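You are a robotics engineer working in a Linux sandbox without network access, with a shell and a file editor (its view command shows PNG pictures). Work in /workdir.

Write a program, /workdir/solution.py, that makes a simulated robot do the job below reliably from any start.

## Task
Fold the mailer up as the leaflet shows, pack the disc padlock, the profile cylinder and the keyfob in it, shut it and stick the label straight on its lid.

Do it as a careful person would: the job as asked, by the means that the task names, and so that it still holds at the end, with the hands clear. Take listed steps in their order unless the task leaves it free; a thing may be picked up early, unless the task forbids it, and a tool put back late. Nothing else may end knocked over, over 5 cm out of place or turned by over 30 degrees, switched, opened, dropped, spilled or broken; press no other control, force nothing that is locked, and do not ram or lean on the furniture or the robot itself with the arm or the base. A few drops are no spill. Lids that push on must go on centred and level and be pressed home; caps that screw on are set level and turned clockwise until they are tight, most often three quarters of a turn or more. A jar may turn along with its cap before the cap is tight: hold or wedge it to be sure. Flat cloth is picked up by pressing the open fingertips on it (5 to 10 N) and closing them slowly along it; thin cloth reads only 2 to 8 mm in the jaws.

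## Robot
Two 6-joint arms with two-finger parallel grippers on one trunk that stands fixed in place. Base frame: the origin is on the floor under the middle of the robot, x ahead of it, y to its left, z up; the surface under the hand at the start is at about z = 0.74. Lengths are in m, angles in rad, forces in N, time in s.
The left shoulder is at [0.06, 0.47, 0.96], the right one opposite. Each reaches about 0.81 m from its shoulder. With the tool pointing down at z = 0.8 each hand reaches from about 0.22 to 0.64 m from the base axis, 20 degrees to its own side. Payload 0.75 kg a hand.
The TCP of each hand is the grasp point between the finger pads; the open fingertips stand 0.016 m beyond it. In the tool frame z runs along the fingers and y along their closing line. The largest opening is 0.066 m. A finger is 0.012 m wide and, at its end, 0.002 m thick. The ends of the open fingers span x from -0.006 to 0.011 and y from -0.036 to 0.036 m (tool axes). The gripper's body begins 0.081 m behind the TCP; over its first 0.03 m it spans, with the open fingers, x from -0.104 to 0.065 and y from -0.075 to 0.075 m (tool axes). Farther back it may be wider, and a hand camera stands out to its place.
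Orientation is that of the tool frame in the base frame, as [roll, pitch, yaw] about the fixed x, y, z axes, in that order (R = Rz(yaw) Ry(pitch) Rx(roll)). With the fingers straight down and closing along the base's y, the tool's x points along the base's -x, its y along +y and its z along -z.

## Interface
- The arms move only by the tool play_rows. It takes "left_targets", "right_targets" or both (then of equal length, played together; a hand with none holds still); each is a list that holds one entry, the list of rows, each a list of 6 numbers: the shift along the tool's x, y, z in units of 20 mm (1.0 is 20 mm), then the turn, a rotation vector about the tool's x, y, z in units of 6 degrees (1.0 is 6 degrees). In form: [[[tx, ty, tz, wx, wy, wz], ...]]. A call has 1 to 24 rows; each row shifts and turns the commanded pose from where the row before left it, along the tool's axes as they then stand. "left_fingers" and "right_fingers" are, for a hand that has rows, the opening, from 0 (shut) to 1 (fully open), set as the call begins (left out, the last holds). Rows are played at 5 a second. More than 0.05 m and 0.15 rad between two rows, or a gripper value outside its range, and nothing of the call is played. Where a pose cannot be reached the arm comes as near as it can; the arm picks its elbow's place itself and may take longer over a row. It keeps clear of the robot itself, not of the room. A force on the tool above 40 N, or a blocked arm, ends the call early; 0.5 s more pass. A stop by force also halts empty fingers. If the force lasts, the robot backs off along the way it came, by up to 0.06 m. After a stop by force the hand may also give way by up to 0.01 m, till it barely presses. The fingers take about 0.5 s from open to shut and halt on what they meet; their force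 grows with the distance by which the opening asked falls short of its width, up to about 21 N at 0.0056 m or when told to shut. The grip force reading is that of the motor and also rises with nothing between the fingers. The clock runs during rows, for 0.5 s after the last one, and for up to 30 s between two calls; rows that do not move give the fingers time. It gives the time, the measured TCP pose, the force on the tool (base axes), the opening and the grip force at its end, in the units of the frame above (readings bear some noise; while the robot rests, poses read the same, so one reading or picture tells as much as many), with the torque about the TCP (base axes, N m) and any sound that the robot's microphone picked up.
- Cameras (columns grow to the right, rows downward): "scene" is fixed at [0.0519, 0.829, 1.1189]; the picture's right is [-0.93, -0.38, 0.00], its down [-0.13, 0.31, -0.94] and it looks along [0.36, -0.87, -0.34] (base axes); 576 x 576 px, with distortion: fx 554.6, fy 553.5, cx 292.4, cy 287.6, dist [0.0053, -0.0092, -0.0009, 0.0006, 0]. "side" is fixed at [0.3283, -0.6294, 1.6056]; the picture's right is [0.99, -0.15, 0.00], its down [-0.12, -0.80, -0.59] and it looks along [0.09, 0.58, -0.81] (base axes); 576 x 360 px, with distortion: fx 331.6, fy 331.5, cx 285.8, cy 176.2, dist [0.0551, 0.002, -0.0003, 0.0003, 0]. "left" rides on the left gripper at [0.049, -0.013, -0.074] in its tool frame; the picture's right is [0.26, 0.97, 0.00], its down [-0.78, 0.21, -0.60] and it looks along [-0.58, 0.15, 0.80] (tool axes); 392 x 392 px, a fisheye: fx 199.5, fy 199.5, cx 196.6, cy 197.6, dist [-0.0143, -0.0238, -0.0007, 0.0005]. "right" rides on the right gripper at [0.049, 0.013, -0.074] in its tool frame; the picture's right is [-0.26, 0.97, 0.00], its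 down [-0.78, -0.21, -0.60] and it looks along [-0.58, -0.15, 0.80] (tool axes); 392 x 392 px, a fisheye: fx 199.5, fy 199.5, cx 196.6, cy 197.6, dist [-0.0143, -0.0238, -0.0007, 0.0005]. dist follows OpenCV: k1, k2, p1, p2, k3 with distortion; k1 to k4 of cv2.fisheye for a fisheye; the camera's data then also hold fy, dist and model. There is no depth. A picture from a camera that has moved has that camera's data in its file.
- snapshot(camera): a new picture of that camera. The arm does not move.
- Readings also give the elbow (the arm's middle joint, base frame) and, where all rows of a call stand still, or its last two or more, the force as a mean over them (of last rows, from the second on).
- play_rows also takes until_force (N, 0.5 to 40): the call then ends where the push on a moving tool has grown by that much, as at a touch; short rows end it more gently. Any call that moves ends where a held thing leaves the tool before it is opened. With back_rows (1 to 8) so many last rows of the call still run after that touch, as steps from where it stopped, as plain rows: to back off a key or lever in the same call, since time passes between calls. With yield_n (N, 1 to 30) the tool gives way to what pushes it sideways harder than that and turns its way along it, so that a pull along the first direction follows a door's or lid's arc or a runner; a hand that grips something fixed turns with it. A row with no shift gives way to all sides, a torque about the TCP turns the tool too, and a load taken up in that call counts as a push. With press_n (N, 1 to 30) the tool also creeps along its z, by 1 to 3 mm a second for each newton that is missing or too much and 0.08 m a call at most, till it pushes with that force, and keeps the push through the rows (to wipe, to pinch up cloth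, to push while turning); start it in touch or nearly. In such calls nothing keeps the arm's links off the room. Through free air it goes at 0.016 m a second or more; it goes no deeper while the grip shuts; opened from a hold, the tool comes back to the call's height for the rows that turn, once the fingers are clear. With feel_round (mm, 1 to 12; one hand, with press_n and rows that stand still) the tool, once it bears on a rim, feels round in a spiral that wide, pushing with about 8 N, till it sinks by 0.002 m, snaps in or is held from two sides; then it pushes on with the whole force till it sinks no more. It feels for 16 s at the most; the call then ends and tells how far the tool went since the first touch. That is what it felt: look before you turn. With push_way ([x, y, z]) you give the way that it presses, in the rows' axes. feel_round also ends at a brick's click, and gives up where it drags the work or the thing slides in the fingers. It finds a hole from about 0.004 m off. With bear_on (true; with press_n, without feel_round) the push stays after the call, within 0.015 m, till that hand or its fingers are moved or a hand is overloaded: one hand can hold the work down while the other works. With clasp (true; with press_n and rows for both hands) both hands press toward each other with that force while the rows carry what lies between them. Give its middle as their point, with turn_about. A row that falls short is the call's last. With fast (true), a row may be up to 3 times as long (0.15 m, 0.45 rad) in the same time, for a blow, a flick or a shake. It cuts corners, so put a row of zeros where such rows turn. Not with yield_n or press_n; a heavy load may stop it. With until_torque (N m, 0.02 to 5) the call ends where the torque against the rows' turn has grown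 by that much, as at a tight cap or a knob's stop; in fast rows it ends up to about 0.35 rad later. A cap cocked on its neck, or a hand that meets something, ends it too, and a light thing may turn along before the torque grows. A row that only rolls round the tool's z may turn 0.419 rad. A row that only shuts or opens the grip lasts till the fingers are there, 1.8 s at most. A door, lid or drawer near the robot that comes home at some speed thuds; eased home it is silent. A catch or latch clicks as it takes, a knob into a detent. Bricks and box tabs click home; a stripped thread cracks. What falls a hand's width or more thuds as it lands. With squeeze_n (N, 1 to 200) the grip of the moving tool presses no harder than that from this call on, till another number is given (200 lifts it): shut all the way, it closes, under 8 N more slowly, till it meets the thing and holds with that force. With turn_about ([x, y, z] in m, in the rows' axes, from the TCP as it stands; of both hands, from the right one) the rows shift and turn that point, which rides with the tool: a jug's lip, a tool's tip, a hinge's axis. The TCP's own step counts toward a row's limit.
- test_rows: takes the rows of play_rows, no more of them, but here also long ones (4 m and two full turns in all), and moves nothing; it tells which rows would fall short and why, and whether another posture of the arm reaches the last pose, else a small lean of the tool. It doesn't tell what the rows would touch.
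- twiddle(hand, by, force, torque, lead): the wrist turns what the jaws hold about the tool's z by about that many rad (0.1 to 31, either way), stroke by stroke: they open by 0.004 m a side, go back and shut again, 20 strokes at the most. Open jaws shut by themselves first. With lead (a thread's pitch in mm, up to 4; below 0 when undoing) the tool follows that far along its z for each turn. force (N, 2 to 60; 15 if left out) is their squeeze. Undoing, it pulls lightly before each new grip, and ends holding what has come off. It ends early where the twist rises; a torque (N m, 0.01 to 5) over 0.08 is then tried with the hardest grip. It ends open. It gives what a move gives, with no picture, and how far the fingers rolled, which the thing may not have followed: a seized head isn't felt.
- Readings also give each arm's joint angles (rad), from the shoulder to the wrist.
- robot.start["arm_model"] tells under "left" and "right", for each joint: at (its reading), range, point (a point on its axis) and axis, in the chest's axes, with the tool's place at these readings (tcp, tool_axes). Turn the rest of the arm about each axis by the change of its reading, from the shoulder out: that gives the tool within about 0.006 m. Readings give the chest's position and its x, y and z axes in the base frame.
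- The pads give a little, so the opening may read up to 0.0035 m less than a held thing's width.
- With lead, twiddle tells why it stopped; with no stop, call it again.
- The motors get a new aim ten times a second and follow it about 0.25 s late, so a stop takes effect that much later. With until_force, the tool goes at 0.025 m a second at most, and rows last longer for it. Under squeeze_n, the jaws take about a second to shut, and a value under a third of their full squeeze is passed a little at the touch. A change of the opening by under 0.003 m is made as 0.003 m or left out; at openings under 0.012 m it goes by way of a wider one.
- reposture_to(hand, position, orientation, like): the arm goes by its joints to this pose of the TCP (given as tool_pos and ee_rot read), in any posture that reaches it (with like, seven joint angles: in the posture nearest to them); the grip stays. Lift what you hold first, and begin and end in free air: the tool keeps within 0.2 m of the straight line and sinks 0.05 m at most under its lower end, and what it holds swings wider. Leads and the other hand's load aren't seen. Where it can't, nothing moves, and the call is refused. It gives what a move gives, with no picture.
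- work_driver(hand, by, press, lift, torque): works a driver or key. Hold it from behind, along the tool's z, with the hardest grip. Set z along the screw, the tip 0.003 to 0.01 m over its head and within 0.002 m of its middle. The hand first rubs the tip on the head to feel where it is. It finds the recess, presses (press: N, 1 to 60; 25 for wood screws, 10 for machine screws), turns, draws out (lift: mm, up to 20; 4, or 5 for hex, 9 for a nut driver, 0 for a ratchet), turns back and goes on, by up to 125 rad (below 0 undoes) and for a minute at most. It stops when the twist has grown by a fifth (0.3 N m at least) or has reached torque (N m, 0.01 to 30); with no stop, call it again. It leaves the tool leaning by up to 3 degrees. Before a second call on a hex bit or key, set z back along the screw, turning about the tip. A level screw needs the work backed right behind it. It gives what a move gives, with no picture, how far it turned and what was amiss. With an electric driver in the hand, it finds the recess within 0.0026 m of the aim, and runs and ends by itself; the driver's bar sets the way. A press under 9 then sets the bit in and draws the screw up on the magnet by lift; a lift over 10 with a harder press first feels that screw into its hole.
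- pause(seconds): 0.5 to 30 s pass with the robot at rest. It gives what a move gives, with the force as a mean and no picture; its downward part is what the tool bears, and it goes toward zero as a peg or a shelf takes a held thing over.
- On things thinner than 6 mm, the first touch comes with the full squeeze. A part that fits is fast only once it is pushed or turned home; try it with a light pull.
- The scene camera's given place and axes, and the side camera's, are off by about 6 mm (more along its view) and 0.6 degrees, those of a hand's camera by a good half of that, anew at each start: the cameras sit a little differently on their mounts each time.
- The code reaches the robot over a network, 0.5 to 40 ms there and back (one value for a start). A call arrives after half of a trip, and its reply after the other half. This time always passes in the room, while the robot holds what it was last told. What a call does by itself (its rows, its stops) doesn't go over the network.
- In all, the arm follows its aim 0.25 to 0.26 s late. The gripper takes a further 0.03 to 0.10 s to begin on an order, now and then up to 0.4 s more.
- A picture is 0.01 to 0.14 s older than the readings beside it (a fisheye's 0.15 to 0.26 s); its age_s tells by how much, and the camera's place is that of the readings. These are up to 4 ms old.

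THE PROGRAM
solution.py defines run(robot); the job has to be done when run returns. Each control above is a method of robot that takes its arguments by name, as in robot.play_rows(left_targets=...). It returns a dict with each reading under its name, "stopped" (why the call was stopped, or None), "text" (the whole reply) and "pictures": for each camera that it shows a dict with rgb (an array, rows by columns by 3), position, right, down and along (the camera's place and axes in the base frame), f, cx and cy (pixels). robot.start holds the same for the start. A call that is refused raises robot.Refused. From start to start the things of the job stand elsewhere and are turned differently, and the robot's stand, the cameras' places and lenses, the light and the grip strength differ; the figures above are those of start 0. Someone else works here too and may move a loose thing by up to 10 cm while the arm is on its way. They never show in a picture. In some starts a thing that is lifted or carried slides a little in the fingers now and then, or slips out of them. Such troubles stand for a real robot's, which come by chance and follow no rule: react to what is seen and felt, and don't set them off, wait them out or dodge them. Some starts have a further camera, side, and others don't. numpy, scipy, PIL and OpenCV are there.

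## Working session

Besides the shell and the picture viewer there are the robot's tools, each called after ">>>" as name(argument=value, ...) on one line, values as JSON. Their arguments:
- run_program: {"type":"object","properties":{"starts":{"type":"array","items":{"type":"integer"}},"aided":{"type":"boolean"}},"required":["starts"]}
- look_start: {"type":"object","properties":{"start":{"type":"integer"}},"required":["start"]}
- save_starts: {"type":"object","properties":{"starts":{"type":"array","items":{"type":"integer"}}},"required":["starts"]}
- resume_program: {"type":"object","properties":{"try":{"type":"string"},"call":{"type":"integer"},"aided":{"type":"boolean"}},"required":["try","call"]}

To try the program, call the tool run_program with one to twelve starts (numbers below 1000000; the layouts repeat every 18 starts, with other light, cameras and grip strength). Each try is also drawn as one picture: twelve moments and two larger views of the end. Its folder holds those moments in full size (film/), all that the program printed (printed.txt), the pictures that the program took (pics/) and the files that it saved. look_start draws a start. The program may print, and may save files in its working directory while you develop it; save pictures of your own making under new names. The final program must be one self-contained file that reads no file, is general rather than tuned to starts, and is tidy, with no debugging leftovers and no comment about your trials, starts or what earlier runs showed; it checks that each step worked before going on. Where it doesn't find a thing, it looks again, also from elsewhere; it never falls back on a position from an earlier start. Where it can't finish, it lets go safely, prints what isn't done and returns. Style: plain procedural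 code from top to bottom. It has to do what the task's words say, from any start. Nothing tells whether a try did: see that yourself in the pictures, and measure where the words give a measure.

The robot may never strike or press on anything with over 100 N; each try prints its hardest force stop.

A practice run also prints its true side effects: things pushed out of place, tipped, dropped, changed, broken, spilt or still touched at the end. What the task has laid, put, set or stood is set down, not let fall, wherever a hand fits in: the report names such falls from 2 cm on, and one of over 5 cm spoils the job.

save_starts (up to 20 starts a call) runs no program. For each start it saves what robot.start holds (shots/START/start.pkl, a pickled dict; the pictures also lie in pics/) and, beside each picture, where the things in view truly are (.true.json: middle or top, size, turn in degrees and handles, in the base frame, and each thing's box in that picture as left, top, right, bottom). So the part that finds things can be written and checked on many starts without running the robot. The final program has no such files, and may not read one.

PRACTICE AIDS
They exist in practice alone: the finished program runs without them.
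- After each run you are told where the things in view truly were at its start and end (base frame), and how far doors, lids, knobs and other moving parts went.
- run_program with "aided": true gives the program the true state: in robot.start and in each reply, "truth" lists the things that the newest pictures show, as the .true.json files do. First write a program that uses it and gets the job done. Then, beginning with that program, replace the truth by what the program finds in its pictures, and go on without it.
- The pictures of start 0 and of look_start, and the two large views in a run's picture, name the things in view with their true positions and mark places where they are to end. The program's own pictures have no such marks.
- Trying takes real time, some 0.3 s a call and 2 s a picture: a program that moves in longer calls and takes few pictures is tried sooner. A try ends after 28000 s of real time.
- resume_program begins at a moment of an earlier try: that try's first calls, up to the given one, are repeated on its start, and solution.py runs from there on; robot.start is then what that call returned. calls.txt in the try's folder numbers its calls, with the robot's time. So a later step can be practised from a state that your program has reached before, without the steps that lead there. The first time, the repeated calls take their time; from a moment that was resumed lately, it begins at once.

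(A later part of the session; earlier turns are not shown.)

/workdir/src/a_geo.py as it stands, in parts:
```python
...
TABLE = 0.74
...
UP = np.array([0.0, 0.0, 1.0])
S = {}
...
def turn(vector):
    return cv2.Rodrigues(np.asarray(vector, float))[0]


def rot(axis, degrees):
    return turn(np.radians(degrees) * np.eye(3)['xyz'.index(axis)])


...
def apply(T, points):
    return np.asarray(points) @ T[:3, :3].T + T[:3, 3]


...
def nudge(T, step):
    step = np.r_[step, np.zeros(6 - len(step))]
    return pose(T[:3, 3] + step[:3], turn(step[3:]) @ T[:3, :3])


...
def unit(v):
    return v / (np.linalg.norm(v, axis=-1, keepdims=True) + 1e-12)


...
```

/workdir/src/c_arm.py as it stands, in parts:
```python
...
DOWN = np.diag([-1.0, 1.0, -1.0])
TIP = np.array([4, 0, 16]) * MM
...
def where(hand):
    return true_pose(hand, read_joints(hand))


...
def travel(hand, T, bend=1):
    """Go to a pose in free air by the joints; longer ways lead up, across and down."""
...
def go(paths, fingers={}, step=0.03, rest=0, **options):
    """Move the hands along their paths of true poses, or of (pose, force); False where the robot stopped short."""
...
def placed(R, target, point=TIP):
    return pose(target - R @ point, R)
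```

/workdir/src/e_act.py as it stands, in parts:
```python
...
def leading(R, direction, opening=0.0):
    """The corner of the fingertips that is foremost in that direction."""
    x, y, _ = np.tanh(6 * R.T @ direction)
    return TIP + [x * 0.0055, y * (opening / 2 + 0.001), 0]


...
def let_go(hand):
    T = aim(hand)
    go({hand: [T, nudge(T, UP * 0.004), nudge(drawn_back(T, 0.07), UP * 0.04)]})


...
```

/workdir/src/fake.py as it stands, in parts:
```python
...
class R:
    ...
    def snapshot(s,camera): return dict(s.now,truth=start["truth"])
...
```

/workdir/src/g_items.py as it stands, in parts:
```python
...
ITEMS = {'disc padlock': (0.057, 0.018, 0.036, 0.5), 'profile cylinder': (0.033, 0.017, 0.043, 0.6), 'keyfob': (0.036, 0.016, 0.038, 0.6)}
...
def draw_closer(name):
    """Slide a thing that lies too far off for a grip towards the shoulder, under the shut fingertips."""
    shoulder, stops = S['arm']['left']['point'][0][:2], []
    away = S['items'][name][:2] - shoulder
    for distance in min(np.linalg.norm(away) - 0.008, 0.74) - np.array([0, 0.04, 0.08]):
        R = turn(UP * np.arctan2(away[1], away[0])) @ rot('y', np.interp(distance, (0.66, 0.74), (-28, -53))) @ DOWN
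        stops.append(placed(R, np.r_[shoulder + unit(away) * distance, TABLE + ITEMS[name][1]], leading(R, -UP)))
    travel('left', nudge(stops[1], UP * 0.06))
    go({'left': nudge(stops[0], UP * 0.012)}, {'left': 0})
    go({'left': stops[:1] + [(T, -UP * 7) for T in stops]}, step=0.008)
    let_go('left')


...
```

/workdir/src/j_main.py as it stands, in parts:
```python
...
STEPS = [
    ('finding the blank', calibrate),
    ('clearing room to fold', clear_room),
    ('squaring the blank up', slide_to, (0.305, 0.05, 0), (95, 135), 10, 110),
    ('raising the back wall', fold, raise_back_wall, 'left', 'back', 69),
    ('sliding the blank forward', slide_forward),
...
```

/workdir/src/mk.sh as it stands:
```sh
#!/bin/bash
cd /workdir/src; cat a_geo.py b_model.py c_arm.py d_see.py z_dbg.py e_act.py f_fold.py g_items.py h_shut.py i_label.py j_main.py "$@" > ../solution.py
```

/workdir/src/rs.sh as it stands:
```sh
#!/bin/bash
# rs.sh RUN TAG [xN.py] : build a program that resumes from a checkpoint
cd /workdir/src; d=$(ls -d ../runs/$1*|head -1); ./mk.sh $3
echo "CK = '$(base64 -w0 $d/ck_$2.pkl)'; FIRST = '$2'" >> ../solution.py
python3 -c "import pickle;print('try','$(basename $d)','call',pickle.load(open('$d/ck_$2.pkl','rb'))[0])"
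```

```bash
cd /workdir/src; cat > x33.py <<'EOF'


def probe():
    name = 'keyfob'; S['items'][name] = (0.777, 0.219, 0.2)
    def truth():
        t = {x['name']: x for c in ('scene', 'left') for x in S['robot'].snapshot(camera=c)['truth']}
        print(t.get('keyfob', {}).get('centre'), t.get('keyfob', {}).get('tilt'), apply(where('left'), TIP).round(3), np.round(S['now']['left_ft_force']))
    shoulder, stops = S['arm']['left']['point'][0][:2], []
    away = S['items'][name][:2] - shoulder
    for k, distance in enumerate(min(np.linalg.norm(away) - 0.008, 0.74) - np.array([0, 0.01, 0.02, 0.04, 0.08])):
        R = turn(UP * np.arctan2(away[1], away[0])) @ rot('y', np.interp(distance, (0.66, 0.74), (-28, -53))) @ DOWN
        stops.append(placed(R, np.r_[shoulder + unit(away) * distance, TABLE + ITEMS[name][1] - 0.004 * (k > 0)], leading(R, -UP)))
    travel('left', nudge(stops[-2], UP * 0.06))
    go({'left': nudge(stops[0], UP * 0.012)}, {'left': 0}); truth()
    go({'left': stops[0]}); truth()
    for T in stops:
        go({'left': (T, -UP * 11)}, step=0.008); truth()
    let_go('left')
    return True
STEPS[2] = ('probe', probe)
LAST = 3
EOF
./rs.sh 092_start30 2 x33.py
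```

```text
try 092_start30 call 68
```

>>> resume_program(try="092_start30", call=68, aided=true)

```text
start 30: the program ran to its end; ended at 126 s after 32 calls; force stops 0; side effects: none; picture: runs/094_start30/film.png
truly, at the start (base frame, m): mailer middle [0.336, 0.004, 0.741], turned -64.0 degrees; disc padlock middle [0.687, 0.405, 0.749], turned -6.0 degrees; mailer inside top [0.34, 0.006, 0.743], turned -64.0 degrees; profile cylinder middle [0.541, 0.304, 0.748], turned 146.0 degrees; keyfob middle [0.681, 0.216, 0.748], turned 13.0 degrees; label middle [0.5, -0.33, 0.815], turned -95.0 degrees; mailer front wall middle [0.251, -0.038, 0.741], turned to 0.0 degrees (shut 90.0, open 0.0); mailer right front ear middle [0.308, -0.152, 0.741], turned to -0.0 degrees (shut 90.0, open 0.0); mailer right outer wall middle [0.396, -0.119, 0.741], turned to 0.0 degrees (shut 90.0, open 0.0); mailer right wall top middle [0.412, -0.152, 0.741], turned to 0.0 degrees (shut 90.0, open 0.0); mailer left front ear middle [0.196, 0.077, 0.741], turned to -0.0 degrees (shut 90.0, open 0.0); mailer back wall middle [0.422, 0.046, 0.741], turned to -0.0 degrees (shut 90.0, open 0.0); mailer left outer wall middle [0.276, 0.127, 0.741], turned to 0.0 degrees (shut 90.0, open 0.0); mailer right inner wall middle [0.428, -0.185, 0.741], turned to 0.0 degrees (shut 90.0, open 0.0); mailer right back ear middle [0.476, -0.07, 0.741], turned to 0.0 degrees (shut 90.0, open 0.0); mailer left wall top middle [0.26, 0.16, 0.741], turned to 0.0 degrees (shut 90.0, open 0.0)
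truly, at the end (base frame, m): mailer middle [0.336, 0.004, 0.741], turned -64.0 degrees; disc padlock middle [0.605, 0.414, 0.749], turned -6.0 degrees; mailer inside top [0.34, 0.006, 0.743], turned -64.0 degrees; profile cylinder middle [0.541, 0.304, 0.748], turned 146.0 degrees; label middle [0.5, -0.33, 0.815], turned -95.0 degrees; label feeder middle [0.526, -0.332, 0.777], turned -95.0 degrees; mailer right inner wall middle [0.428, -0.185, 0.741], turned to 0.0 degrees (shut 90.0, open 0.0); mailer right front ear middle [0.308, -0.152, 0.741], turned to -0.0 degrees (shut 90.0, open 0.0); mailer right wall top middle [0.412, -0.152, 0.741], turned to 0.0 degrees (shut 90.0, open 0.0); mailer tuck flap middle [0.586, 0.126, 0.741], turned to -0.0 degrees (shut 90.0, open 0.0); mailer right outer wall middle [0.396, -0.119, 0.741], turned to 0.0 degrees (shut 90.0, open 0.0); mailer left lid wing middle [0.454, 0.192, 0.741], turned to 0.0 degrees (shut 90.0, open 0.0); mailer lid middle [0.505, 0.087, 0.741], turned to -0.0 degrees (shut 90.0, open 0.0); mailer right back ear middle [0.476, -0.07, 0.741], turned to 0.0 degrees (shut 90.0, open 0.0); mailer front wall middle [0.251, -0.038, 0.741], turned to 0.0 degrees (shut 90.0, open 0.0); mailer left back ear middle [0.364, 0.159, 0.741], turned to 0.0 degrees (shut 90.0, open 0.0)
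truly, parts that move: mailer front wall turns from 90 (shut) to 0 (open) degrees: 0 at the start, 0 to 0 on the way, 0 at the end; mailer right front ear turns from 90 (shut) to 0 (open) degrees: -0 at the start, -0 to -0 on the way, -0 at the end; mailer right outer wall turns from 90 (shut) to 0 (open) degrees: 0 at the start, 0 to 0 on the way, 0 at the end; mailer right wall top turns from 90 (shut) to 0 (open) degrees: 0 at the start, 0 to 0 on the way, 0 at the end; mailer left front ear turns from 90 (shut) to 0 (open) degrees: -0 at the start, -0 to -0 on the way, -0 at the end; mailer back wall turns from 90 (shut) to 0 (open) degrees: -0 at the start, -0 to -0 on the way, -0 at the end; mailer left outer wall turns from 90 (shut) to 0 (open) degrees: 0 at the start, 0 to 0 on the way, 0 at the end; mailer right inner wall turns from 90 (shut) to 0 (open) degrees: 0 at the start, 0 to 0 on the way, 0 at the end
   109.5 NEAR LIMIT/JUMP left [478.  18.  32.] [ 0.34  1.16  0.83 -0.04  0.25  0.04] [-0.    0.07 -0.05 -0.01 -0.1   0.01]
[0.774, 0.224, 0.748] 0 [0.761 0.226 0.772] [-15.   7.   5.]
[0.774, 0.224, 0.748] 0 [0.763 0.226 0.76 ] [-16.   6.   6.]
[0.774, 0.224, 0.748] 0 [0.762 0.226 0.759] [-0.  0. 15.]
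[0.775, 0.223, 0.748] 0 [0.743 0.232 0.744] [ 7. -3.  5.]
[0.775, 0.223, 0.748] 0 [0.734 0.235 0.743] [19. -7. -2.]
[0.775, 0.223, 0.748] 0 [0.717 0.241 0.743] [17. -6. -0.]
None None [0.68  0.254 0.742] [ 4. -1. -0.]
time 125.7 retries []
```

```bash
cd /workdir/src; sed -i 's/\[(T, -UP \* 7) for T in stops\]/[(T, -UP * 9) for T in stops]/' g_items.py
cat > final.sh <<'EOF'
#!/bin/bash
# builds the program without the debugging lines
cd /workdir/src; cat a_geo.py b_model.py c_arm.py d_see.py e_act.py f_fold.py g_items.py h_shut.py i_label.py j_main.py | grep -v '#dbg' > ${1:-../solution.py}
EOF
chmod +x final.sh; ./final.sh /tmp/final.py; python3 -m pyflakes /tmp/final.py 2>&1 | head; wc /tmp/final.py; ./mk.sh
seq 0 17 | xargs -P2 -I{} sh -c 'python3 fake.py {} > /tmp/dry{}.txt 2>&1'; grep "UNREACH\|LIMIT\|Stopped\|Error\|STRETCH\|SINGULAR" /tmp/dry*.txt; tail -qn1 /tmp/dry*.txt
```

```text
python3.13: No module named pyflakes
 1688 10358 77493 /tmp/final.py
/tmp/dry15.txt:   456.0 NEAR LIMIT/JUMP right [ -38. -196.   64.] [0.86 0.37 2.08 0.8  0.22 0.25] [ 0.04 -0.02 -0.03 -0.47 -0.02  0.5 ]
calls 899 time 767.4
calls 882 time 750.2
calls 881 time 750.3
calls 913 time 768.7
calls 916 time 769.4
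calls 899 time 767.2
calls 883 time 748.1
calls 899 time 767.8
calls 899 time 765.8
calls 885 time 749.1
calls 899 time 765.6
calls 902 time 767.5
calls 865 time 734.2
calls 883 time 752.3
calls 899 time 769.0
calls 899 time 766.8
calls 897 time 765.4
calls 897 time 763.6
```

>>> run_program(starts=[43,44,45,46,47,48,49,50,51,52,53,55])

```text
start 43: the program ran to its end; ended at 1392 s after 962 calls; force stops 0; side effects: none; picture: runs/095_start43/film.png
truly, at the start (base frame, m): mailer middle [0.292, -0.007, 0.741], turned -54.0 degrees; disc padlock middle [0.281, 0.342, 0.749], turned 102.0 degrees; mailer inside top [0.296, -0.005, 0.743], turned -54.0 degrees; profile cylinder middle [0.417, 0.289, 0.748], turned 34.0 degrees; keyfob middle [0.591, 0.244, 0.748], turned 98.0 degrees; label middle [0.43, -0.369, 0.815], turned -93.0 degrees; mailer left lid wing middle [0.376, 0.199, 0.741], turned to 0.0 degrees (shut 90.0, open 0.0); mailer front wall middle [0.216, -0.063, 0.741], turned to 0.0 degrees (shut 90.0, open 0.0); mailer right front ear middle [0.292, -0.166, 0.741], turned to -0.0 degrees (shut 90.0, open 0.0); mailer tuck flap middle [0.517, 0.157, 0.741], turned to -0.0 degrees (shut 90.0, open 0.0); mailer right outer wall middle [0.373, -0.118, 0.741], turned to 0.0 degrees (shut 90.0, open 0.0); mailer right wall top middle [0.395, -0.148, 0.741], turned to 0.0 degrees (shut 90.0, open 0.0); mailer lid middle [0.444, 0.104, 0.741], turned to -0.0 degrees (shut 90.0, open 0.0); mailer back wall middle [0.369, 0.049, 0.741], turned to -0.0 degrees (shut 90.0, open 0.0); mailer left back ear middle [0.293, 0.151, 0.741], turned to 0.0 degrees (shut 90.0, open 0.0); mailer right back ear middle [0.443, -0.055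, 0.741], turned to 0.0 degrees (shut 90.0, open 0.0)
truly, at the end (base frame, m): mailer middle [0.397, 0.087, 0.741], turned -87.0 degrees; disc padlock middle [0.398, 0.086, 0.752], turned -87.0 degrees; mailer inside top [0.401, 0.088, 0.743], turned -87.0 degrees; profile cylinder middle [0.399, 0.029, 0.751], turned -177.0 degrees; keyfob middle [0.393, 0.146, 0.751], turned 1.0 degrees; label middle [0.398, 0.066, 0.808], turned -87.0 degrees; mailer left wall top middle [0.391, 0.188, 0.808], turned to 90.9 degrees (shut 90.0, open 0.0); mailer lid middle [0.398, 0.087, 0.806], turned to 91.5 degrees (shut 90.0, open 0.0); mailer left lid wing middle [0.393, 0.177, 0.781], turned to 95.8 degrees (shut 90.0, open 0.0); mailer left inner wall middle [0.392, 0.184, 0.775], turned to 88.5 degrees (shut 90.0, open 0.0); mailer left outer wall middle [0.391, 0.191, 0.775], turned to 89.6 degrees (shut 90.0, open 0.0); mailer left back ear middle [0.425, 0.189, 0.773], turned to 89.6 degrees (shut 90.0, open 0.0); mailer right wall top middle [0.402, -0.013, 0.808], turned to 92.0 degrees (shut 90.0, open 0.0); mailer back wall middle [0.458, 0.091, 0.775], turned to 90.7 degrees (shut 90.0, open 0.0); mailer front wall middle [0.335, 0.084, 0.775], turned to 89.4 degrees (shut 90.0, open 0.0); mailer tuck flap middle [0.338, 0.084, 0.774], turned to 88.1 degrees (shut 90.0, open 0.0)
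truly, parts that move: mailer left lid wing turns from 90 (shut) to 0 (open) degrees: 0 at the start, -26.6 to 161 on the way, 95.8 at the end; mailer front wall turns from 90 (shut) to 0 (open) degrees: 0 at the start, 0 to 92.2 on the way, 89.4 at the end; mailer right front ear turns from 90 (shut) to 0 (open) degrees: -0 at the start, -7.3 to 165 on the way, 89.5 at the end; mailer tuck flap turns from 90 (shut) to 0 (open) degrees: -0 at the start, -1.1 to 112.7 on the way, 88.1 at the end; mailer right outer wall turns from 90 (shut) to 0 (open) degrees: 0 at the start, -6.1 to 90.4 on the way, 89.6 at the end; mailer right wall top turns from 90 (shut) to 0 (open) degrees: 0 at the start, -0.3 to 98.3 on the way, 92 at the end; mailer lid turns from 90 (shut) to 0 (open) degrees: -0 at the start, -10.9 to 91.5 on the way, 91.5 at the end; mailer back wall turns from 90 (shut) to 0 (open) degrees: -0 at the start, -0 to 91.1 on the way, 90.7 at the end
time 1391.8 retries []

start 44: the program ran to its end; ended at 1388 s after 958 calls; force stops 0; side effects: none; picture: runs/095_start44/film.png
truly, at the start (base frame, m): mailer middle [0.304, -0.038, 0.741], turned -94.0 degrees; disc padlock middle [0.332, 0.377, 0.749], turned 69.0 degrees; mailer inside top [0.308, -0.039, 0.743], turned -94.0 degrees; profile cylinder middle [0.631, 0.297, 0.748], turned -52.0 degrees; keyfob middle [0.565, 0.172, 0.748], turned 8.0 degrees; label middle [0.455, -0.367, 0.815], turned -82.0 degrees; mailer back wall middle [0.399, -0.044, 0.741], turned to -0.0 degrees (shut 90.0, open 0.0); mailer right outer wall middle [0.295, -0.175, 0.741], turned to 0.0 degrees (shut 90.0, open 0.0); mailer right back ear middle [0.389, -0.172, 0.741], turned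 to 0.0 degrees (shut 90.0, open 0.0); mailer left inner wall middle [0.318, 0.171, 0.741], turned to 0.0 degrees (shut 90.0, open 0.0); mailer right wall top middle [0.293, -0.212, 0.741], turned to 0.0 degrees (shut 90.0, open 0.0); mailer front wall middle [0.209, -0.032, 0.741], turned to 0.0 degrees (shut 90.0, open 0.0); mailer right front ear middle [0.202, -0.159, 0.741], turned to -0.0 degrees (shut 90.0, open 0.0); mailer left wall top middle [0.315, 0.135, 0.741], turned to 0.0 degrees (shut 90.0, open 0.0); mailer lid middle [0.492, -0.05, 0.741], turned to -0.0 degrees (shut 90.0, open 0.0); mailer right inner wall middle [0.29, -0.248, 0.741], turned to 0.0 degrees (shut 90.0, open 0.0)
truly, at the end (base frame, m): mailer middle [0.4, 0.085, 0.741], turned -86.0 degrees; disc padlock middle [0.402, 0.084, 0.752], turned -86.0 degrees; mailer inside top [0.404, 0.085, 0.743], turned -86.0 degrees; profile cylinder middle [0.404, 0.027, 0.751], turned -175.0 degrees; keyfob middle [0.394, 0.143, 0.751], turned -176.0 degrees; label middle [0.401, 0.065, 0.808], turned -86.0 degrees; mailer left wall top middle [0.392, 0.185, 0.808], turned to 91.3 degrees (shut 90.0, open 0.0); mailer lid middle [0.4, 0.085, 0.806], turned to 91.5 degrees (shut 90.0, open 0.0); mailer left lid wing middle [0.394, 0.175, 0.781], turned to 95.3 degrees (shut 90.0, open 0.0); mailer left inner wall middle [0.393, 0.181, 0.775], turned to 88.1 degrees (shut 90.0, open 0.0); mailer left outer wall middle [0.392, 0.188, 0.775], turned to 89.6 degrees (shut 90.0, open 0.0); mailer left back ear middle [0.426, 0.187, 0.773], turned to 89.6 degrees (shut 90.0, open 0.0); mailer left front ear middle [0.358, 0.183, 0.774], turned to 89.5 degrees (shut 90.0, open 0.0); mailer right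 wall top middle [0.407, -0.015, 0.808], turned to 92.4 degrees (shut 90.0, open 0.0); mailer back wall middle [0.461, 0.09, 0.775], turned to 90.7 degrees (shut 90.0, open 0.0); mailer front wall middle [0.338, 0.081, 0.775], turned to 89.4 degrees (shut 90.0, open 0.0)
truly, parts that move: mailer back wall turns from 90 (shut) to 0 (open) degrees: -0 at the start, -0 to 91.1 on the way, 90.7 at the end; mailer right outer wall turns from 90 (shut) to 0 (open) degrees: 0 at the start, -4.2 to 90.4 on the way, 89.6 at the end; mailer right back ear turns from 90 (shut) to 0 (open) degrees: 0 at the start, -14.2 to 162.8 on the way, 89.6 at the end; mailer left inner wall turns from 90 (shut) to 0 (open) degrees: 0 at the start, 0 to 110.7 on the way, 88.1 at the end; mailer right wall top turns from 90 (shut) to 0 (open) degrees: 0 at the start, -0.2 to 98.1 on the way, 92.4 at the end; mailer front wall turns from 90 (shut) to 0 (open) degrees: 0 at the start, 0 to 92.2 on the way, 89.4 at the end; mailer right front ear turns from 90 (shut) to 0 (open) degrees: -0 at the start, -14.9 to 163.1 on the way, 89.5 at the end; mailer left wall top turns from 90 (shut) to 0 (open) degrees: 0 at the start, -0.1 to 98.3 on the way, 91.3 at the end
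time 1387.7 retries []

start 45: the program ran to its end; ended at 1427 s after 978 calls; force stops 0; side effects: none; picture: runs/095_start45/film.png
truly, at the start (base frame, m): mailer middle [0.303, 0.05, 0.741], turned -79.0 degrees; disc padlock middle [0.36, 0.398, 0.749], turned 43.0 degrees; mailer inside top [0.307, 0.05, 0.743], turned -79.0 degrees; profile cylinder middle [0.461, 0.341, 0.748], turned 2.0 degrees; keyfob middle [0.56, 0.303, 0.748], turned -168.0 degrees; label middle [0.467, -0.316, 0.815], turned -57.0 degrees; mailer right outer wall middle [0.329, -0.085, 0.741], turned to 0.0 degrees (shut 90.0, open 0.0); mailer right back ear middle [0.419, -0.058, 0.741], turned to 0.0 degrees (shut 90.0, open 0.0); mailer right wall top middle [0.336, -0.121, 0.741], turned to 0.0 degrees (shut 90.0, open 0.0); mailer left inner wall middle [0.264, 0.256, 0.741], turned to 0.0 degrees (shut 90.0, open 0.0); mailer back wall middle [0.397, 0.067, 0.741], turned to -0.0 degrees (shut 90.0, open 0.0); mailer right inner wall middle [0.343, -0.157, 0.741], turned to 0.0 degrees (shut 90.0, open 0.0); mailer left wall top middle [0.271, 0.22, 0.741], turned to 0.0 degrees (shut 90.0, open 0.0); mailer right front ear middle [0.235, -0.093, 0.741], turned to -0.0 degrees (shut 90.0, open 0.0); mailer left back ear middle [0.371, 0.192, 0.741], turned to 0.0 degrees (shut 90.0, open 0.0); mailer front wall middle [0.21, 0.032, 0.741], turned to 0.0 degrees (shut 90.0, open 0.0)
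truly, at the end (base frame, m): mailer middle [0.395, 0.084, 0.741], turned -86.0 degrees; disc padlock middle [0.395, 0.082, 0.752], turned -86.0 degrees; mailer inside top [0.399, 0.084, 0.743], turned -86.0 degrees; profile cylinder middle [0.396, 0.024, 0.751], turned -175.0 degrees; keyfob middle [0.39, 0.141, 0.751], turned 3.0 degrees; label middle [0.397, 0.063, 0.808], turned -86.0 degrees; mailer left wall top middle [0.389, 0.184, 0.808], turned to 93.7 degrees (shut 90.0, open 0.0); mailer lid middle [0.396, 0.084, 0.806], turned to 91.5 degrees (shut 90.0, open 0.0); mailer left lid wing middle [0.39, 0.173, 0.781], turned to 96.7 degrees (shut 90.0, open 0.0); mailer left inner wall middle [0.389, 0.18, 0.775], turned to 85.7 degrees (shut 90.0, open 0.0); mailer left outer wall middle [0.388, 0.187, 0.775], turned to 89.6 degrees (shut 90.0, open 0.0); mailer left front ear middle [0.354, 0.182, 0.774], turned to 89.5 degrees (shut 90.0, open 0.0); mailer left back ear middle [0.422, 0.186, 0.773], turned to 89.6 degrees (shut 90.0, open 0.0); mailer right wall top middle [0.402, -0.016, 0.808], turned to 90.9 degrees (shut 90.0, open 0.0); mailer back wall middle [0.456, 0.088, 0.775], turned to 90.7 degrees (shut 90.0, open 0.0); mailer front wall middle [0.333, 0.08, 0.775], turned to 89.4 degrees (shut 90.0, open 0.0)
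truly, parts that move: mailer right outer wall turns from 90 (shut) to 0 (open) degrees: 0 at the start, -3.8 to 90.4 on the way, 89.6 at the end; mailer right back ear turns from 90 (shut) to 0 (open) degrees: 0 at the start, -17.4 to 162.3 on the way, 89.6 at the end; mailer right wall top turns from 90 (shut) to 0 (open) degrees: 0 at the start, -0.3 to 98.9 on the way, 90.9 at the end; mailer left inner wall turns from 90 (shut) to 0 (open) degrees: 0 at the start, 0 to 109.4 on the way, 85.7 at the end; mailer back wall turns from 90 (shut) to 0 (open) degrees: -0 at the start, -0 to 91.1 on the way, 90.7 at the end; mailer right inner wall turns from 90 (shut) to 0 (open) degrees: 0 at the start, 0 to 110.5 on the way, 88.5 at the end; mailer left wall top turns from 90 (shut) to 0 (open) degrees: 0 at the start, -0.2 to 98.5 on the way, 93.7 at the end; mailer right front ear turns from 90 (shut) to 0 (open) degrees: -0 at the start, -21.9 to 165.8 on the way, 89.5 at the end
time 1427.4 retries []

start 46: the program ran to its end; ended at 1379 s after 940 calls; force stops 0; side effects: none; picture: runs/095_start46/film.png
truly, at the start (base frame, m): mailer middle [0.297, 0.062, 0.741], turned -124.0 degrees; disc padlock middle [0.463, 0.391, 0.749], turned -151.0 degrees; mailer inside top [0.301, 0.059, 0.743], turned -124.0 degrees; profile cylinder middle [0.631, 0.398, 0.748], turned 115.0 degrees; keyfob middle [0.504, 0.298, 0.748], turned -157.0 degrees; label middle [0.473, -0.328, 0.815], turned -83.0 degrees; mailer left inner wall middle [0.415, 0.235, 0.741], turned to 0.0 degrees (shut 90.0, open 0.0); mailer left wall top middle [0.395, 0.205, 0.741], turned to 0.0 degrees (shut 90.0, open 0.0); mailer right outer wall middle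 [0.22, -0.052, 0.741], turned to 0.0 degrees (shut 90.0, open 0.0); mailer right back ear middle [0.303, -0.096, 0.741], turned to 0.0 degrees (shut 90.0, open 0.0); mailer back wall middle [0.376, 0.008, 0.741], turned to -0.0 degrees (shut 90.0, open 0.0); mailer left front ear middle [0.291, 0.22, 0.741], turned to -0.0 degrees (shut 90.0, open 0.0); mailer left outer wall middle [0.374, 0.175, 0.741], turned to 0.0 degrees (shut 90.0, open 0.0); mailer right wall top middle [0.2, -0.082, 0.741], turned to 0.0 degrees (shut 90.0, open 0.0); mailer right front ear middle [0.148, 0.009, 0.741], turned to -0.0 degrees (shut 90.0, open 0.0); mailer front wall middle [0.219, 0.115, 0.741], turned to 0.0 degrees (shut 90.0, open 0.0)
truly, at the end (base frame, m): mailer middle [0.39, 0.089, 0.741], turned -87.0 degrees; disc padlock middle [0.389, 0.088, 0.752], turned 94.0 degrees; mailer inside top [0.394, 0.09, 0.743], turned -87.0 degrees; profile cylinder middle [0.391, 0.031, 0.751], turned 3.0 degrees; keyfob middle [0.387, 0.147, 0.751], turned 4.0 degrees; label middle [0.39, 0.067, 0.808], turned -88.0 degrees; mailer left wall top middle [0.384, 0.19, 0.808], turned to 91.2 degrees (shut 90.0, open 0.0); mailer lid middle [0.391, 0.09, 0.806], turned to 91.5 degrees (shut 90.0, open 0.0); mailer left lid wing middle [0.386, 0.179, 0.781], turned to 95.8 degrees (shut 90.0, open 0.0); mailer left inner wall middle [0.385, 0.186, 0.775], turned to 88.2 degrees (shut 90.0, open 0.0); mailer left outer wall middle [0.384, 0.193, 0.775], turned to 89.6 degrees (shut 90.0, open 0.0); mailer left front ear middle [0.35, 0.187, 0.774], turned to 89.5 degrees (shut 90.0, open 0.0); mailer left back ear middle [0.418, 0.191, 0.773], turned to 89.6 degrees (shut 90.0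, open 0.0); mailer right wall top middle [0.396, -0.011, 0.808], turned to 92.7 degrees (shut 90.0, open 0.0); mailer back wall middle [0.451, 0.093, 0.775], turned to 90.7 degrees (shut 90.0, open 0.0); mailer front wall middle [0.328, 0.086, 0.775], turned to 89.4 degrees (shut 90.0, open 0.0)
truly, parts that move: mailer left inner wall turns from 90 (shut) to 0 (open) degrees: 0 at the start, 0 to 110.7 on the way, 88.2 at the end; mailer left wall top turns from 90 (shut) to 0 (open) degrees: 0 at the start, -0.1 to 98.2 on the way, 91.2 at the end; mailer right outer wall turns from 90 (shut) to 0 (open) degrees: 0 at the start, -4.3 to 90.4 on the way, 89.6 at the end; mailer right back ear turns from 90 (shut) to 0 (open) degrees: 0 at the start, -22.3 to 163.7 on the way, 89.6 at the end; mailer back wall turns from 90 (shut) to 0 (open) degrees: -0 at the start, -0 to 91.1 on the way, 90.7 at the end; mailer left front ear turns from 90 (shut) to 0 (open) degrees: -0 at the start, -40.1 to 160.3 on the way, 89.5 at the end; mailer left outer wall turns from 90 (shut) to 0 (open) degrees: 0 at the start, -0.1 to 90.4 on the way, 89.6 at the end; mailer right wall top turns from 90 (shut) to 0 (open) degrees: 0 at the start, -0.3 to 98.4 on the way, 92.7 at the end
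time 1378.9 retries []

start 47: the program ran to its end; ended at 1457 s after 1001 calls; force stops 0; side effects: none; picture: runs/095_start47/film.png
truly, at the start (base frame, m): mailer middle [0.343, 0.02, 0.741], turned -62.0 degrees; disc padlock middle [0.407, 0.386, 0.749], turned 44.0 degrees; mailer inside top [0.346, 0.022, 0.743], turned -62.0 degrees; profile cylinder middle [0.478, 0.303, 0.748], turned 14.0 degrees; keyfob middle [0.68, 0.321, 0.748], turned -61.0 degrees; label middle [0.584, -0.309, 0.815], turned -95.0 degrees; mailer left lid wing middle [0.455, 0.212, 0.741], turned to 0.0 degrees (shut 90.0, open 0.0); mailer left back ear middle [0.366, 0.177, 0.741], turned to 0.0 degrees (shut 90.0, open 0.0); mailer lid middle [0.509, 0.108, 0.741], turned to -0.0 degrees (shut 90.0, open 0.0); mailer tuck flap middle [0.589, 0.15, 0.741], turned to -0.0 degrees (shut 90.0, open 0.0); mailer front wall middle [0.259, -0.024, 0.741], turned to 0.0 degrees (shut 90.0, open 0.0); mailer right front ear middle [0.319, -0.136, 0.741], turned to -0.0 degrees (shut 90.0, open 0.0); mailer back wall middle [0.427, 0.065, 0.741], turned to -0.0 degrees (shut 90.0, open 0.0); mailer left wall top middle [0.261, 0.174, 0.741], turned to 0.0 degrees (shut 90.0, open 0.0); mailer left outer wall middle [0.279, 0.142, 0.741], turned to 0.0 degrees (shut 90.0, open 0.0); mailer left inner wall middle [0.244, 0.206, 0.741], turned to 0.0 degrees (shut 90.0, open 0.0)
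truly, at the end (base frame, m): mailer middle [0.384, 0.083, 0.741], turned -86.0 degrees; disc padlock middle [0.386, 0.082, 0.752], turned -87.0 degrees; mailer inside top [0.388, 0.083, 0.743], turned -86.0 degrees; profile cylinder middle [0.386, 0.025, 0.751], turned -177.0 degrees; keyfob middle [0.381, 0.14, 0.751], turned -178.0 degrees; label middle [0.385, 0.062, 0.808], turned -86.0 degrees; mailer left wall top middle [0.377, 0.183, 0.808], turned to 91.0 degrees (shut 90.0, open 0.0); mailer lid middle [0.384, 0.083, 0.806], turned to 91.5 degrees (shut 90.0, open 0.0); mailer left lid wing middle [0.379, 0.172, 0.781], turned to 96.0 degrees (shut 90.0, open 0.0); mailer left inner wall middle [0.378, 0.179, 0.775], turned to 88.4 degrees (shut 90.0, open 0.0); mailer left outer wall middle [0.377, 0.186, 0.775], turned to 89.6 degrees (shut 90.0, open 0.0); mailer left front ear middle [0.343, 0.181, 0.774], turned to 89.5 degrees (shut 90.0, open 0.0); mailer left back ear middle [0.411, 0.185, 0.773], turned to 89.6 degrees (shut 90.0, open 0.0); mailer right wall top middle [0.39, -0.017, 0.808], turned to 91.4 degrees (shut 90.0, open 0.0); mailer back wall middle [0.445, 0.087, 0.775], turned to 90.7 degrees (shut 90.0, open 0.0); mailer front wall middle [0.322, 0.079, 0.775], turned to 89.4 degrees (shut 90.0, open 0.0)
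truly, parts that move: mailer left lid wing turns from 90 (shut) to 0 (open) degrees: 0 at the start, -26.6 to 161.4 on the way, 96 at the end; mailer left back ear turns from 90 (shut) to 0 (open) degrees: 0 at the start, -17.3 to 163.5 on the way, 89.6 at the end; mailer lid turns from 90 (shut) to 0 (open) degrees: -0 at the start, -11.1 to 91.5 on the way, 91.5 at the end; mailer tuck flap turns from 90 (shut) to 0 (open) degrees: -0 at the start, -0.6 to 112.2 on the way, 88.1 at the end; mailer front wall turns from 90 (shut) to 0 (open) degrees: 0 at the start, 0 to 92.2 on the way, 89.4 at the end; mailer right front ear turns from 90 (shut) to 0 (open) degrees: -0 at the start, -19.8 to 164.6 on the way, 89.5 at the end; mailer back wall turns from 90 (shut) to 0 (open) degrees: -0 at the start, -0 to 91.1 on the way, 90.7 at the end; mailer left wall top turns from 90 (shut) to 0 (open) degrees: 0 at the start, -0.1 to 98.8 on the way, 91 at the end
time 1457.0 retries []

start 48: the program ran to its end; ended at 1467 s after 1015 calls; force stops 1, the hardest at 40 N; side effects: none; picture: runs/095_start48/film.png
truly, at the start (base frame, m): mailer middle [0.336, 0.004, 0.741], turned -64.0 degrees; disc padlock middle [0.687, 0.405, 0.749], turned -6.0 degrees; mailer inside top [0.34, 0.006, 0.743], turned -64.0 degrees; profile cylinder middle [0.541, 0.304, 0.748], turned 146.0 degrees; keyfob middle [0.681, 0.216, 0.748], turned 13.0 degrees; label middle [0.5, -0.33, 0.815], turned -95.0 degrees; mailer right front ear middle [0.308, -0.152, 0.741], turned to -0.0 degrees (shut 90.0, open 0.0); mailer right outer wall middle [0.396, -0.119, 0.741], turned to 0.0 degrees (shut 90.0, open 0.0); mailer right wall top middle [0.412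, -0.152, 0.741], turned to 0.0 degrees (shut 90.0, open 0.0); mailer front wall middle [0.251, -0.038, 0.741], turned to 0.0 degrees (shut 90.0, open 0.0); mailer right inner wall middle [0.428, -0.185, 0.741], turned to 0.0 degrees (shut 90.0, open 0.0); mailer right back ear middle [0.476, -0.07, 0.741], turned to 0.0 degrees (shut 90.0, open 0.0); mailer back wall middle [0.422, 0.046, 0.741], turned to -0.0 degrees (shut 90.0, open 0.0); mailer left lid wing middle [0.454, 0.192, 0.741], turned to 0.0 degrees (shut 90.0, open 0.0); mailer left back ear middle [0.364, 0.159, 0.741], turned to 0.0 degrees (shut 90.0, open 0.0); mailer left front ear middle [0.196, 0.077, 0.741], turned to -0.0 degrees (shut 90.0, open 0.0)
truly, at the end (base frame, m): mailer middle [0.383, 0.091, 0.741], turned -85.0 degrees; disc padlock middle [0.385, 0.088, 0.752], turned -85.0 degrees; mailer inside top [0.387, 0.092, 0.743], turned -85.0 degrees; profile cylinder middle [0.388, 0.032, 0.751], turned 5.0 degrees; keyfob middle [0.38, 0.147, 0.751], turned -178.0 degrees; label middle [0.384, 0.073, 0.808], turned -85.0 degrees; mailer left wall top middle [0.374, 0.191, 0.809], turned to 90.1 degrees (shut 90.0, open 0.0); mailer lid middle [0.384, 0.091, 0.806], turned to 91.5 degrees (shut 90.0, open 0.0); mailer left lid wing middle [0.376, 0.181, 0.781], turned to 94.8 degrees (shut 90.0, open 0.0); mailer left inner wall middle [0.375, 0.187, 0.775], turned to 89.2 degrees (shut 90.0, open 0.0); mailer left outer wall middle [0.374, 0.194, 0.775], turned to 89.6 degrees (shut 90.0, open 0.0); mailer left front ear middle [0.34, 0.188, 0.774], turned to 89.5 degrees (shut 90.0, open 0.0); mailer left back ear middle [0.408, 0.194, 0.773], turned to 89.6 degrees (shut 90.0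, open 0.0); mailer right wall top middle [0.392, -0.009, 0.808], turned to 93.1 degrees (shut 90.0, open 0.0); mailer back wall middle [0.444, 0.097, 0.775], turned to 90.7 degrees (shut 90.0, open 0.0); mailer front wall middle [0.322, 0.086, 0.775], turned to 89.4 degrees (shut 90.0, open 0.0)
truly, parts that move: mailer right front ear turns from 90 (shut) to 0 (open) degrees: -0 at the start, -18.1 to 167.1 on the way, 89.5 at the end; mailer right outer wall turns from 90 (shut) to 0 (open) degrees: 0 at the start, -1.8 to 90.4 on the way, 89.6 at the end; mailer right wall top turns from 90 (shut) to 0 (open) degrees: 0 at the start, -0.1 to 98.8 on the way, 93.1 at the end; mailer front wall turns from 90 (shut) to 0 (open) degrees: 0 at the start, 0 to 92 on the way, 89.4 at the end; mailer right inner wall turns from 90 (shut) to 0 (open) degrees: 0 at the start, 0 to 106.3 on the way, 86.2 at the end; mailer right back ear turns from 90 (shut) to 0 (open) degrees: 0 at the start, -18.1 to 162.6 on the way, 89.6 at the end; mailer back wall turns from 90 (shut) to 0 (open) degrees: -0 at the start, -0 to 91.1 on the way, 90.7 at the end; mailer left lid wing turns from 90 (shut) to 0 (open) degrees: 0 at the start, -26.4 to 160.2 on the way, 94.8 at the end
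time 1467.4 retries []

start 49: the program ran to its end; ended at 1458 s after 993 calls; force stops 0; side effects: none; picture: runs/095_start49/film.png
truly, at the start (base frame, m): mailer middle [0.277, 0.023, 0.741], turned -87.0 degrees; disc padlock middle [0.247, 0.347, 0.749], turned 103.0 degrees; mailer inside top [0.281, 0.024, 0.743], turned -87.0 degrees; profile cylinder middle [0.487, 0.277, 0.748], turned 80.0 degrees; keyfob middle [0.614, 0.178, 0.748], turned 89.0 degrees; label middle [0.45, -0.353, 0.815], turned -114.0 degrees; mailer left lid wing middle [0.459, 0.151, 0.741], turned to 0.0 degrees (shut 90.0, open 0.0); mailer left back ear middle [0.363, 0.156, 0.741], turned to 0.0 degrees (shut 90.0, open 0.0); mailer left inner wall middle [0.264, 0.233, 0.741], turned to 0.0 degrees (shut 90.0, open 0.0); mailer left wall top middle [0.266, 0.197, 0.741], turned to 0.0 degrees (shut 90.0, open 0.0); mailer left outer wall middle [0.269, 0.16, 0.741], turned to 0.0 degrees (shut 90.0, open 0.0); mailer right outer wall middle [0.285, -0.113, 0.741], turned to 0.0 degrees (shut 90.0, open 0.0); mailer lid middle [0.465, 0.034, 0.741], turned to -0.0 degrees (shut 90.0, open 0.0); mailer right wall top middle [0.287, -0.15, 0.741], turned to 0.0 degrees (shut 90.0, open 0.0); mailer right front ear middle [0.191, -0.109, 0.741], turned to -0.0 degrees (shut 90.0, open 0.0); mailer back wall middle [0.372, 0.029, 0.741], turned to -0.0 degrees (shut 90.0, open 0.0)
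truly, at the end (base frame, m): mailer middle [0.384, 0.093, 0.741], turned -87.0 degrees; disc padlock middle [0.386, 0.092, 0.752], turned -87.0 degrees; mailer inside top [0.388, 0.093, 0.743], turned -87.0 degrees; profile cylinder middle [0.386, 0.032, 0.751], turned -177.0 degrees; keyfob middle [0.381, 0.152, 0.751], turned 2.0 degrees; label middle [0.389, 0.071, 0.808], turned -88.0 degrees; mailer left wall top middle [0.379, 0.193, 0.808], turned to 90.8 degrees (shut 90.0, open 0.0); mailer lid middle [0.385, 0.093, 0.806], turned to 91.5 degrees (shut 90.0, open 0.0); mailer left lid wing middle [0.381, 0.182, 0.781], turned to 95.3 degrees (shut 90.0, open 0.0); mailer left inner wall middle [0.38, 0.189, 0.775], turned to 88.6 degrees (shut 90.0, open 0.0); mailer left outer wall middle [0.379, 0.196, 0.775], turned to 89.6 degrees (shut 90.0, open 0.0); mailer left back ear middle [0.413, 0.194, 0.773], turned to 89.6 degrees (shut 90.0, open 0.0); mailer right wall top middle [0.389, -0.007, 0.808], turned to 91.5 degrees (shut 90.0, open 0.0); mailer left front ear middle [0.345, 0.191, 0.774], turned to 89.5 degrees (shut 90.0, open 0.0); mailer back wall middle [0.445, 0.096, 0.775], turned to 90.7 degrees (shut 90.0, open 0.0); mailer front wall middle [0.323, 0.09, 0.775], turned to 89.4 degrees (shut 90.0, open 0.0)
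truly, parts that move: mailer left lid wing turns from 90 (shut) to 0 (open) degrees: 0 at the start, -26.7 to 162.3 on the way, 95.3 at the end; mailer left back ear turns from 90 (shut) to 0 (open) degrees: 0 at the start, -16.7 to 161.9 on the way, 89.6 at the end; mailer left inner wall turns from 90 (shut) to 0 (open) degrees: 0 at the start, 0 to 110.6 on the way, 88.6 at the end; mailer left wall top turns from 90 (shut) to 0 (open) degrees: 0 at the start, -0.1 to 98.1 on the way, 90.8 at the end; mailer left outer wall turns from 90 (shut) to 0 (open) degrees: 0 at the start, -0.1 to 90.4 on the way, 89.6 at the end; mailer right outer wall turns from 90 (shut) to 0 (open) degrees: 0 at the start, -3.6 to 90.4 on the way, 89.6 at the end; mailer lid turns from 90 (shut) to 0 (open) degrees: -0 at the start, -11.7 to 91.5 on the way, 91.5 at the end; mailer right wall top turns from 90 (shut) to 0 (open) degrees: 0 at the start, -0.3 to 98.5 on the way, 91.5 at the end
time 1458.1 retries []

start 50: the program ran to its end; ended at 1389 s after 948 calls; force stops 0; side effects: none; picture: runs/095_start50/film.png
truly, at the start (base frame, m): mailer middle [0.305, 0.078, 0.741], turned -83.0 degrees; disc padlock middle [0.534, 0.313, 0.749], turned -169.0 degrees; mailer inside top [0.309, 0.078, 0.743], turned -83.0 degrees; profile cylinder middle [0.412, 0.32, 0.748], turned -10.0 degrees; keyfob middle [0.63, 0.393, 0.748], turned 85.0 degrees; label middle [0.615, -0.258, 0.815], turned -101.0 degrees; mailer right outer wall middle [0.322, -0.058, 0.741], turned to 0.0 degrees (shut 90.0, open 0.0); mailer right back ear middle [0.414, -0.037, 0.741], turned to 0.0 degrees (shut 90.0, open 0.0); mailer right wall top middle [0.327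, -0.095, 0.741], turned to 0.0 degrees (shut 90.0, open 0.0); mailer right inner wall middle [0.332, -0.131, 0.741], turned to 0.0 degrees (shut 90.0, open 0.0); mailer back wall middle [0.4, 0.09, 0.741], turned to -0.0 degrees (shut 90.0, open 0.0); mailer right front ear middle [0.228, -0.06, 0.741], turned to -0.0 degrees (shut 90.0, open 0.0); mailer right lid wing middle [0.507, -0.015, 0.741], turned to 0.0 degrees (shut 90.0, open 0.0); mailer front wall middle [0.211, 0.066, 0.741], turned to 0.0 degrees (shut 90.0, open 0.0); mailer lid middle [0.492, 0.101, 0.741], turned to -0.0 degrees (shut 90.0, open 0.0); mailer left inner wall middle [0.279, 0.286, 0.741], turned to 0.0 degrees (shut 90.0, open 0.0)
truly, at the end (base frame, m): mailer middle [0.4, 0.087, 0.741], turned -86.0 degrees; disc padlock middle [0.4, 0.084, 0.752], turned 96.0 degrees; mailer inside top [0.404, 0.087, 0.743], turned -86.0 degrees; profile cylinder middle [0.404, 0.029, 0.751], turned -176.0 degrees; keyfob middle [0.397, 0.144, 0.751], turned 3.0 degrees; label middle [0.4, 0.067, 0.808], turned -86.0 degrees; mailer left wall top middle [0.392, 0.187, 0.808], turned to 91.6 degrees (shut 90.0, open 0.0); mailer lid middle [0.4, 0.087, 0.806], turned to 91.5 degrees (shut 90.0, open 0.0); mailer left lid wing middle [0.394, 0.176, 0.781], turned to 95.6 degrees (shut 90.0, open 0.0); mailer left inner wall middle [0.393, 0.183, 0.775], turned to 87.8 degrees (shut 90.0, open 0.0); mailer left outer wall middle [0.392, 0.19, 0.775], turned to 89.6 degrees (shut 90.0, open 0.0); mailer left front ear middle [0.358, 0.184, 0.774], turned to 89.5 degrees (shut 90.0, open 0.0); mailer left back ear middle [0.426, 0.189, 0.773], turned to 89.6 degrees (shut 90.0, open 0.0); mailer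 right wall top middle [0.407, -0.013, 0.808], turned to 93.2 degrees (shut 90.0, open 0.0); mailer back wall middle [0.461, 0.091, 0.775], turned to 90.7 degrees (shut 90.0, open 0.0); mailer front wall middle [0.338, 0.082, 0.775], turned to 89.4 degrees (shut 90.0, open 0.0)
truly, parts that move: mailer right outer wall turns from 90 (shut) to 0 (open) degrees: 0 at the start, -2.1 to 90.4 on the way, 89.6 at the end; mailer right back ear turns from 90 (shut) to 0 (open) degrees: 0 at the start, -14.9 to 164.5 on the way, 89.6 at the end; mailer right wall top turns from 90 (shut) to 0 (open) degrees: 0 at the start, -0.2 to 98.9 on the way, 93.2 at the end; mailer right inner wall turns from 90 (shut) to 0 (open) degrees: 0 at the start, 0 to 110.4 on the way, 86.1 at the end; mailer back wall turns from 90 (shut) to 0 (open) degrees: -0 at the start, -0 to 91.1 on the way, 90.7 at the end; mailer right front ear turns from 90 (shut) to 0 (open) degrees: -0 at the start, -18.8 to 165.3 on the way, 89.5 at the end; mailer right lid wing turns from 90 (shut) to 0 (open) degrees: 0 at the start, 0 to 164.9 on the way, 98 at the end; mailer front wall turns from 90 (shut) to 0 (open) degrees: 0 at the start, 0 to 91.6 on the way, 89.4 at the end
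time 1389.0 retries []

start 51: the program ran to its end; ended at 1250 s after 870 calls; force stops 1, the hardest at 40 N; side effects: none; picture: runs/095_start51/film.png
truly, at the start (base frame, m): mailer middle [0.323, 0.012, 0.741], turned -58.0 degrees; disc padlock middle [0.505, 0.297, 0.749], turned 32.0 degrees; mailer inside top [0.326, 0.014, 0.743], turned -58.0 degrees; profile cylinder middle [0.255, 0.37, 0.748], turned -112.0 degrees; keyfob middle [0.628, 0.254, 0.748], turned 68.0 degrees; label middle [0.419, -0.285, 0.815], turned -121.0 degrees; mailer right outer wall middle [0.395, -0.105, 0.741], turned to 0.0 degrees (shut 90.0, open 0.0); mailer right front ear middle [0.31, -0.146, 0.741], turned to -0.0 degrees (shut 90.0, open 0.0); mailer right wall top middle [0.414, -0.136, 0.741], turned to 0.0 degrees (shut 90.0, open 0.0); mailer front wall middle [0.242, -0.037, 0.741], turned to 0.0 degrees (shut 90.0, open 0.0); mailer right back ear middle [0.469, -0.047, 0.741], turned to 0.0 degrees (shut 90.0, open 0.0); mailer right inner wall middle [0.433, -0.167, 0.741], turned to 0.0 degrees (shut 90.0, open 0.0); mailer back wall middle [0.404, 0.062, 0.741], turned to -0.0 degrees (shut 90.0, open 0.0); mailer right lid wing middle [0.545, 0.011, 0.741], turned to 0.0 degrees (shut 90.0, open 0.0); label feeder middle [0.442, -0.298, 0.777], turned -121.0 degrees; mailer left outer wall middle [0.251, 0.129, 0.741], turned to 0.0 degrees (shut 90.0, open 0.0)
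truly, at the end (base frame, m): mailer middle [0.606, 0.306, 0.741], turned -80.0 degrees; disc padlock middle [0.589, 0.294, 0.752], turned -49.0 degrees; mailer inside top [0.61, 0.307, 0.743], turned -80.0 degrees; profile cylinder middle [0.605, 0.244, 0.751], turned 13.0 degrees; keyfob middle [0.616, 0.38, 0.751], turned 172.0 degrees; label middle [0.419, -0.285, 0.815], turned -121.0 degrees; mailer tuck flap middle [0.671, 0.318, 0.958], turned to -0.6 degrees (shut 90.0, open 0.0); mailer right lid wing middle [0.66, 0.225, 0.87], turned to 96.2 degrees (shut 90.0, open 0.0); mailer lid middle [0.669, 0.317, 0.868], turned to -0.3 degrees (shut 90.0, open 0.0)
truly, parts that move: mailer right outer wall turns from 90 (shut) to 0 (open) degrees: 0 at the start, -2.9 to 90.4 on the way, 89.6 at the end; mailer right front ear turns from 90 (shut) to 0 (open) degrees: -0 at the start, -19.6 to 160.9 on the way, 89.5 at the end; mailer right wall top turns from 90 (shut) to 0 (open) degrees: 0 at the start, -0.1 to 98.1 on the way, 90.6 at the end; mailer front wall turns from 90 (shut) to 0 (open) degrees: 0 at the start, 0 to 92.2 on the way, 89.3 at the end; mailer right back ear turns from 90 (shut) to 0 (open) degrees: 0 at the start, -16.3 to 163.3 on the way, 89.5 at the end; mailer right inner wall turns from 90 (shut) to 0 (open) degrees: 0 at the start, 0 to 110.7 on the way, 88.7 at the end; mailer back wall turns from 90 (shut) to 0 (open) degrees: -0 at the start, -0 to 91.1 on the way, 86.4 at the end; mailer right lid wing turns from 90 (shut) to 0 (open) degrees: 0 at the start, 0 to 164.6 on the way, 96.2 at the end
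Stopped at folding the left wing: the way of the left arm is blocked. Not done: folding the left wing, shutting the lid, sticking the label on.
time 1250.2 retries []

start 52: the program ran to its end; ended at 1423 s after 970 calls; force stops 0; side effects: none; picture: runs/095_start52/film.png
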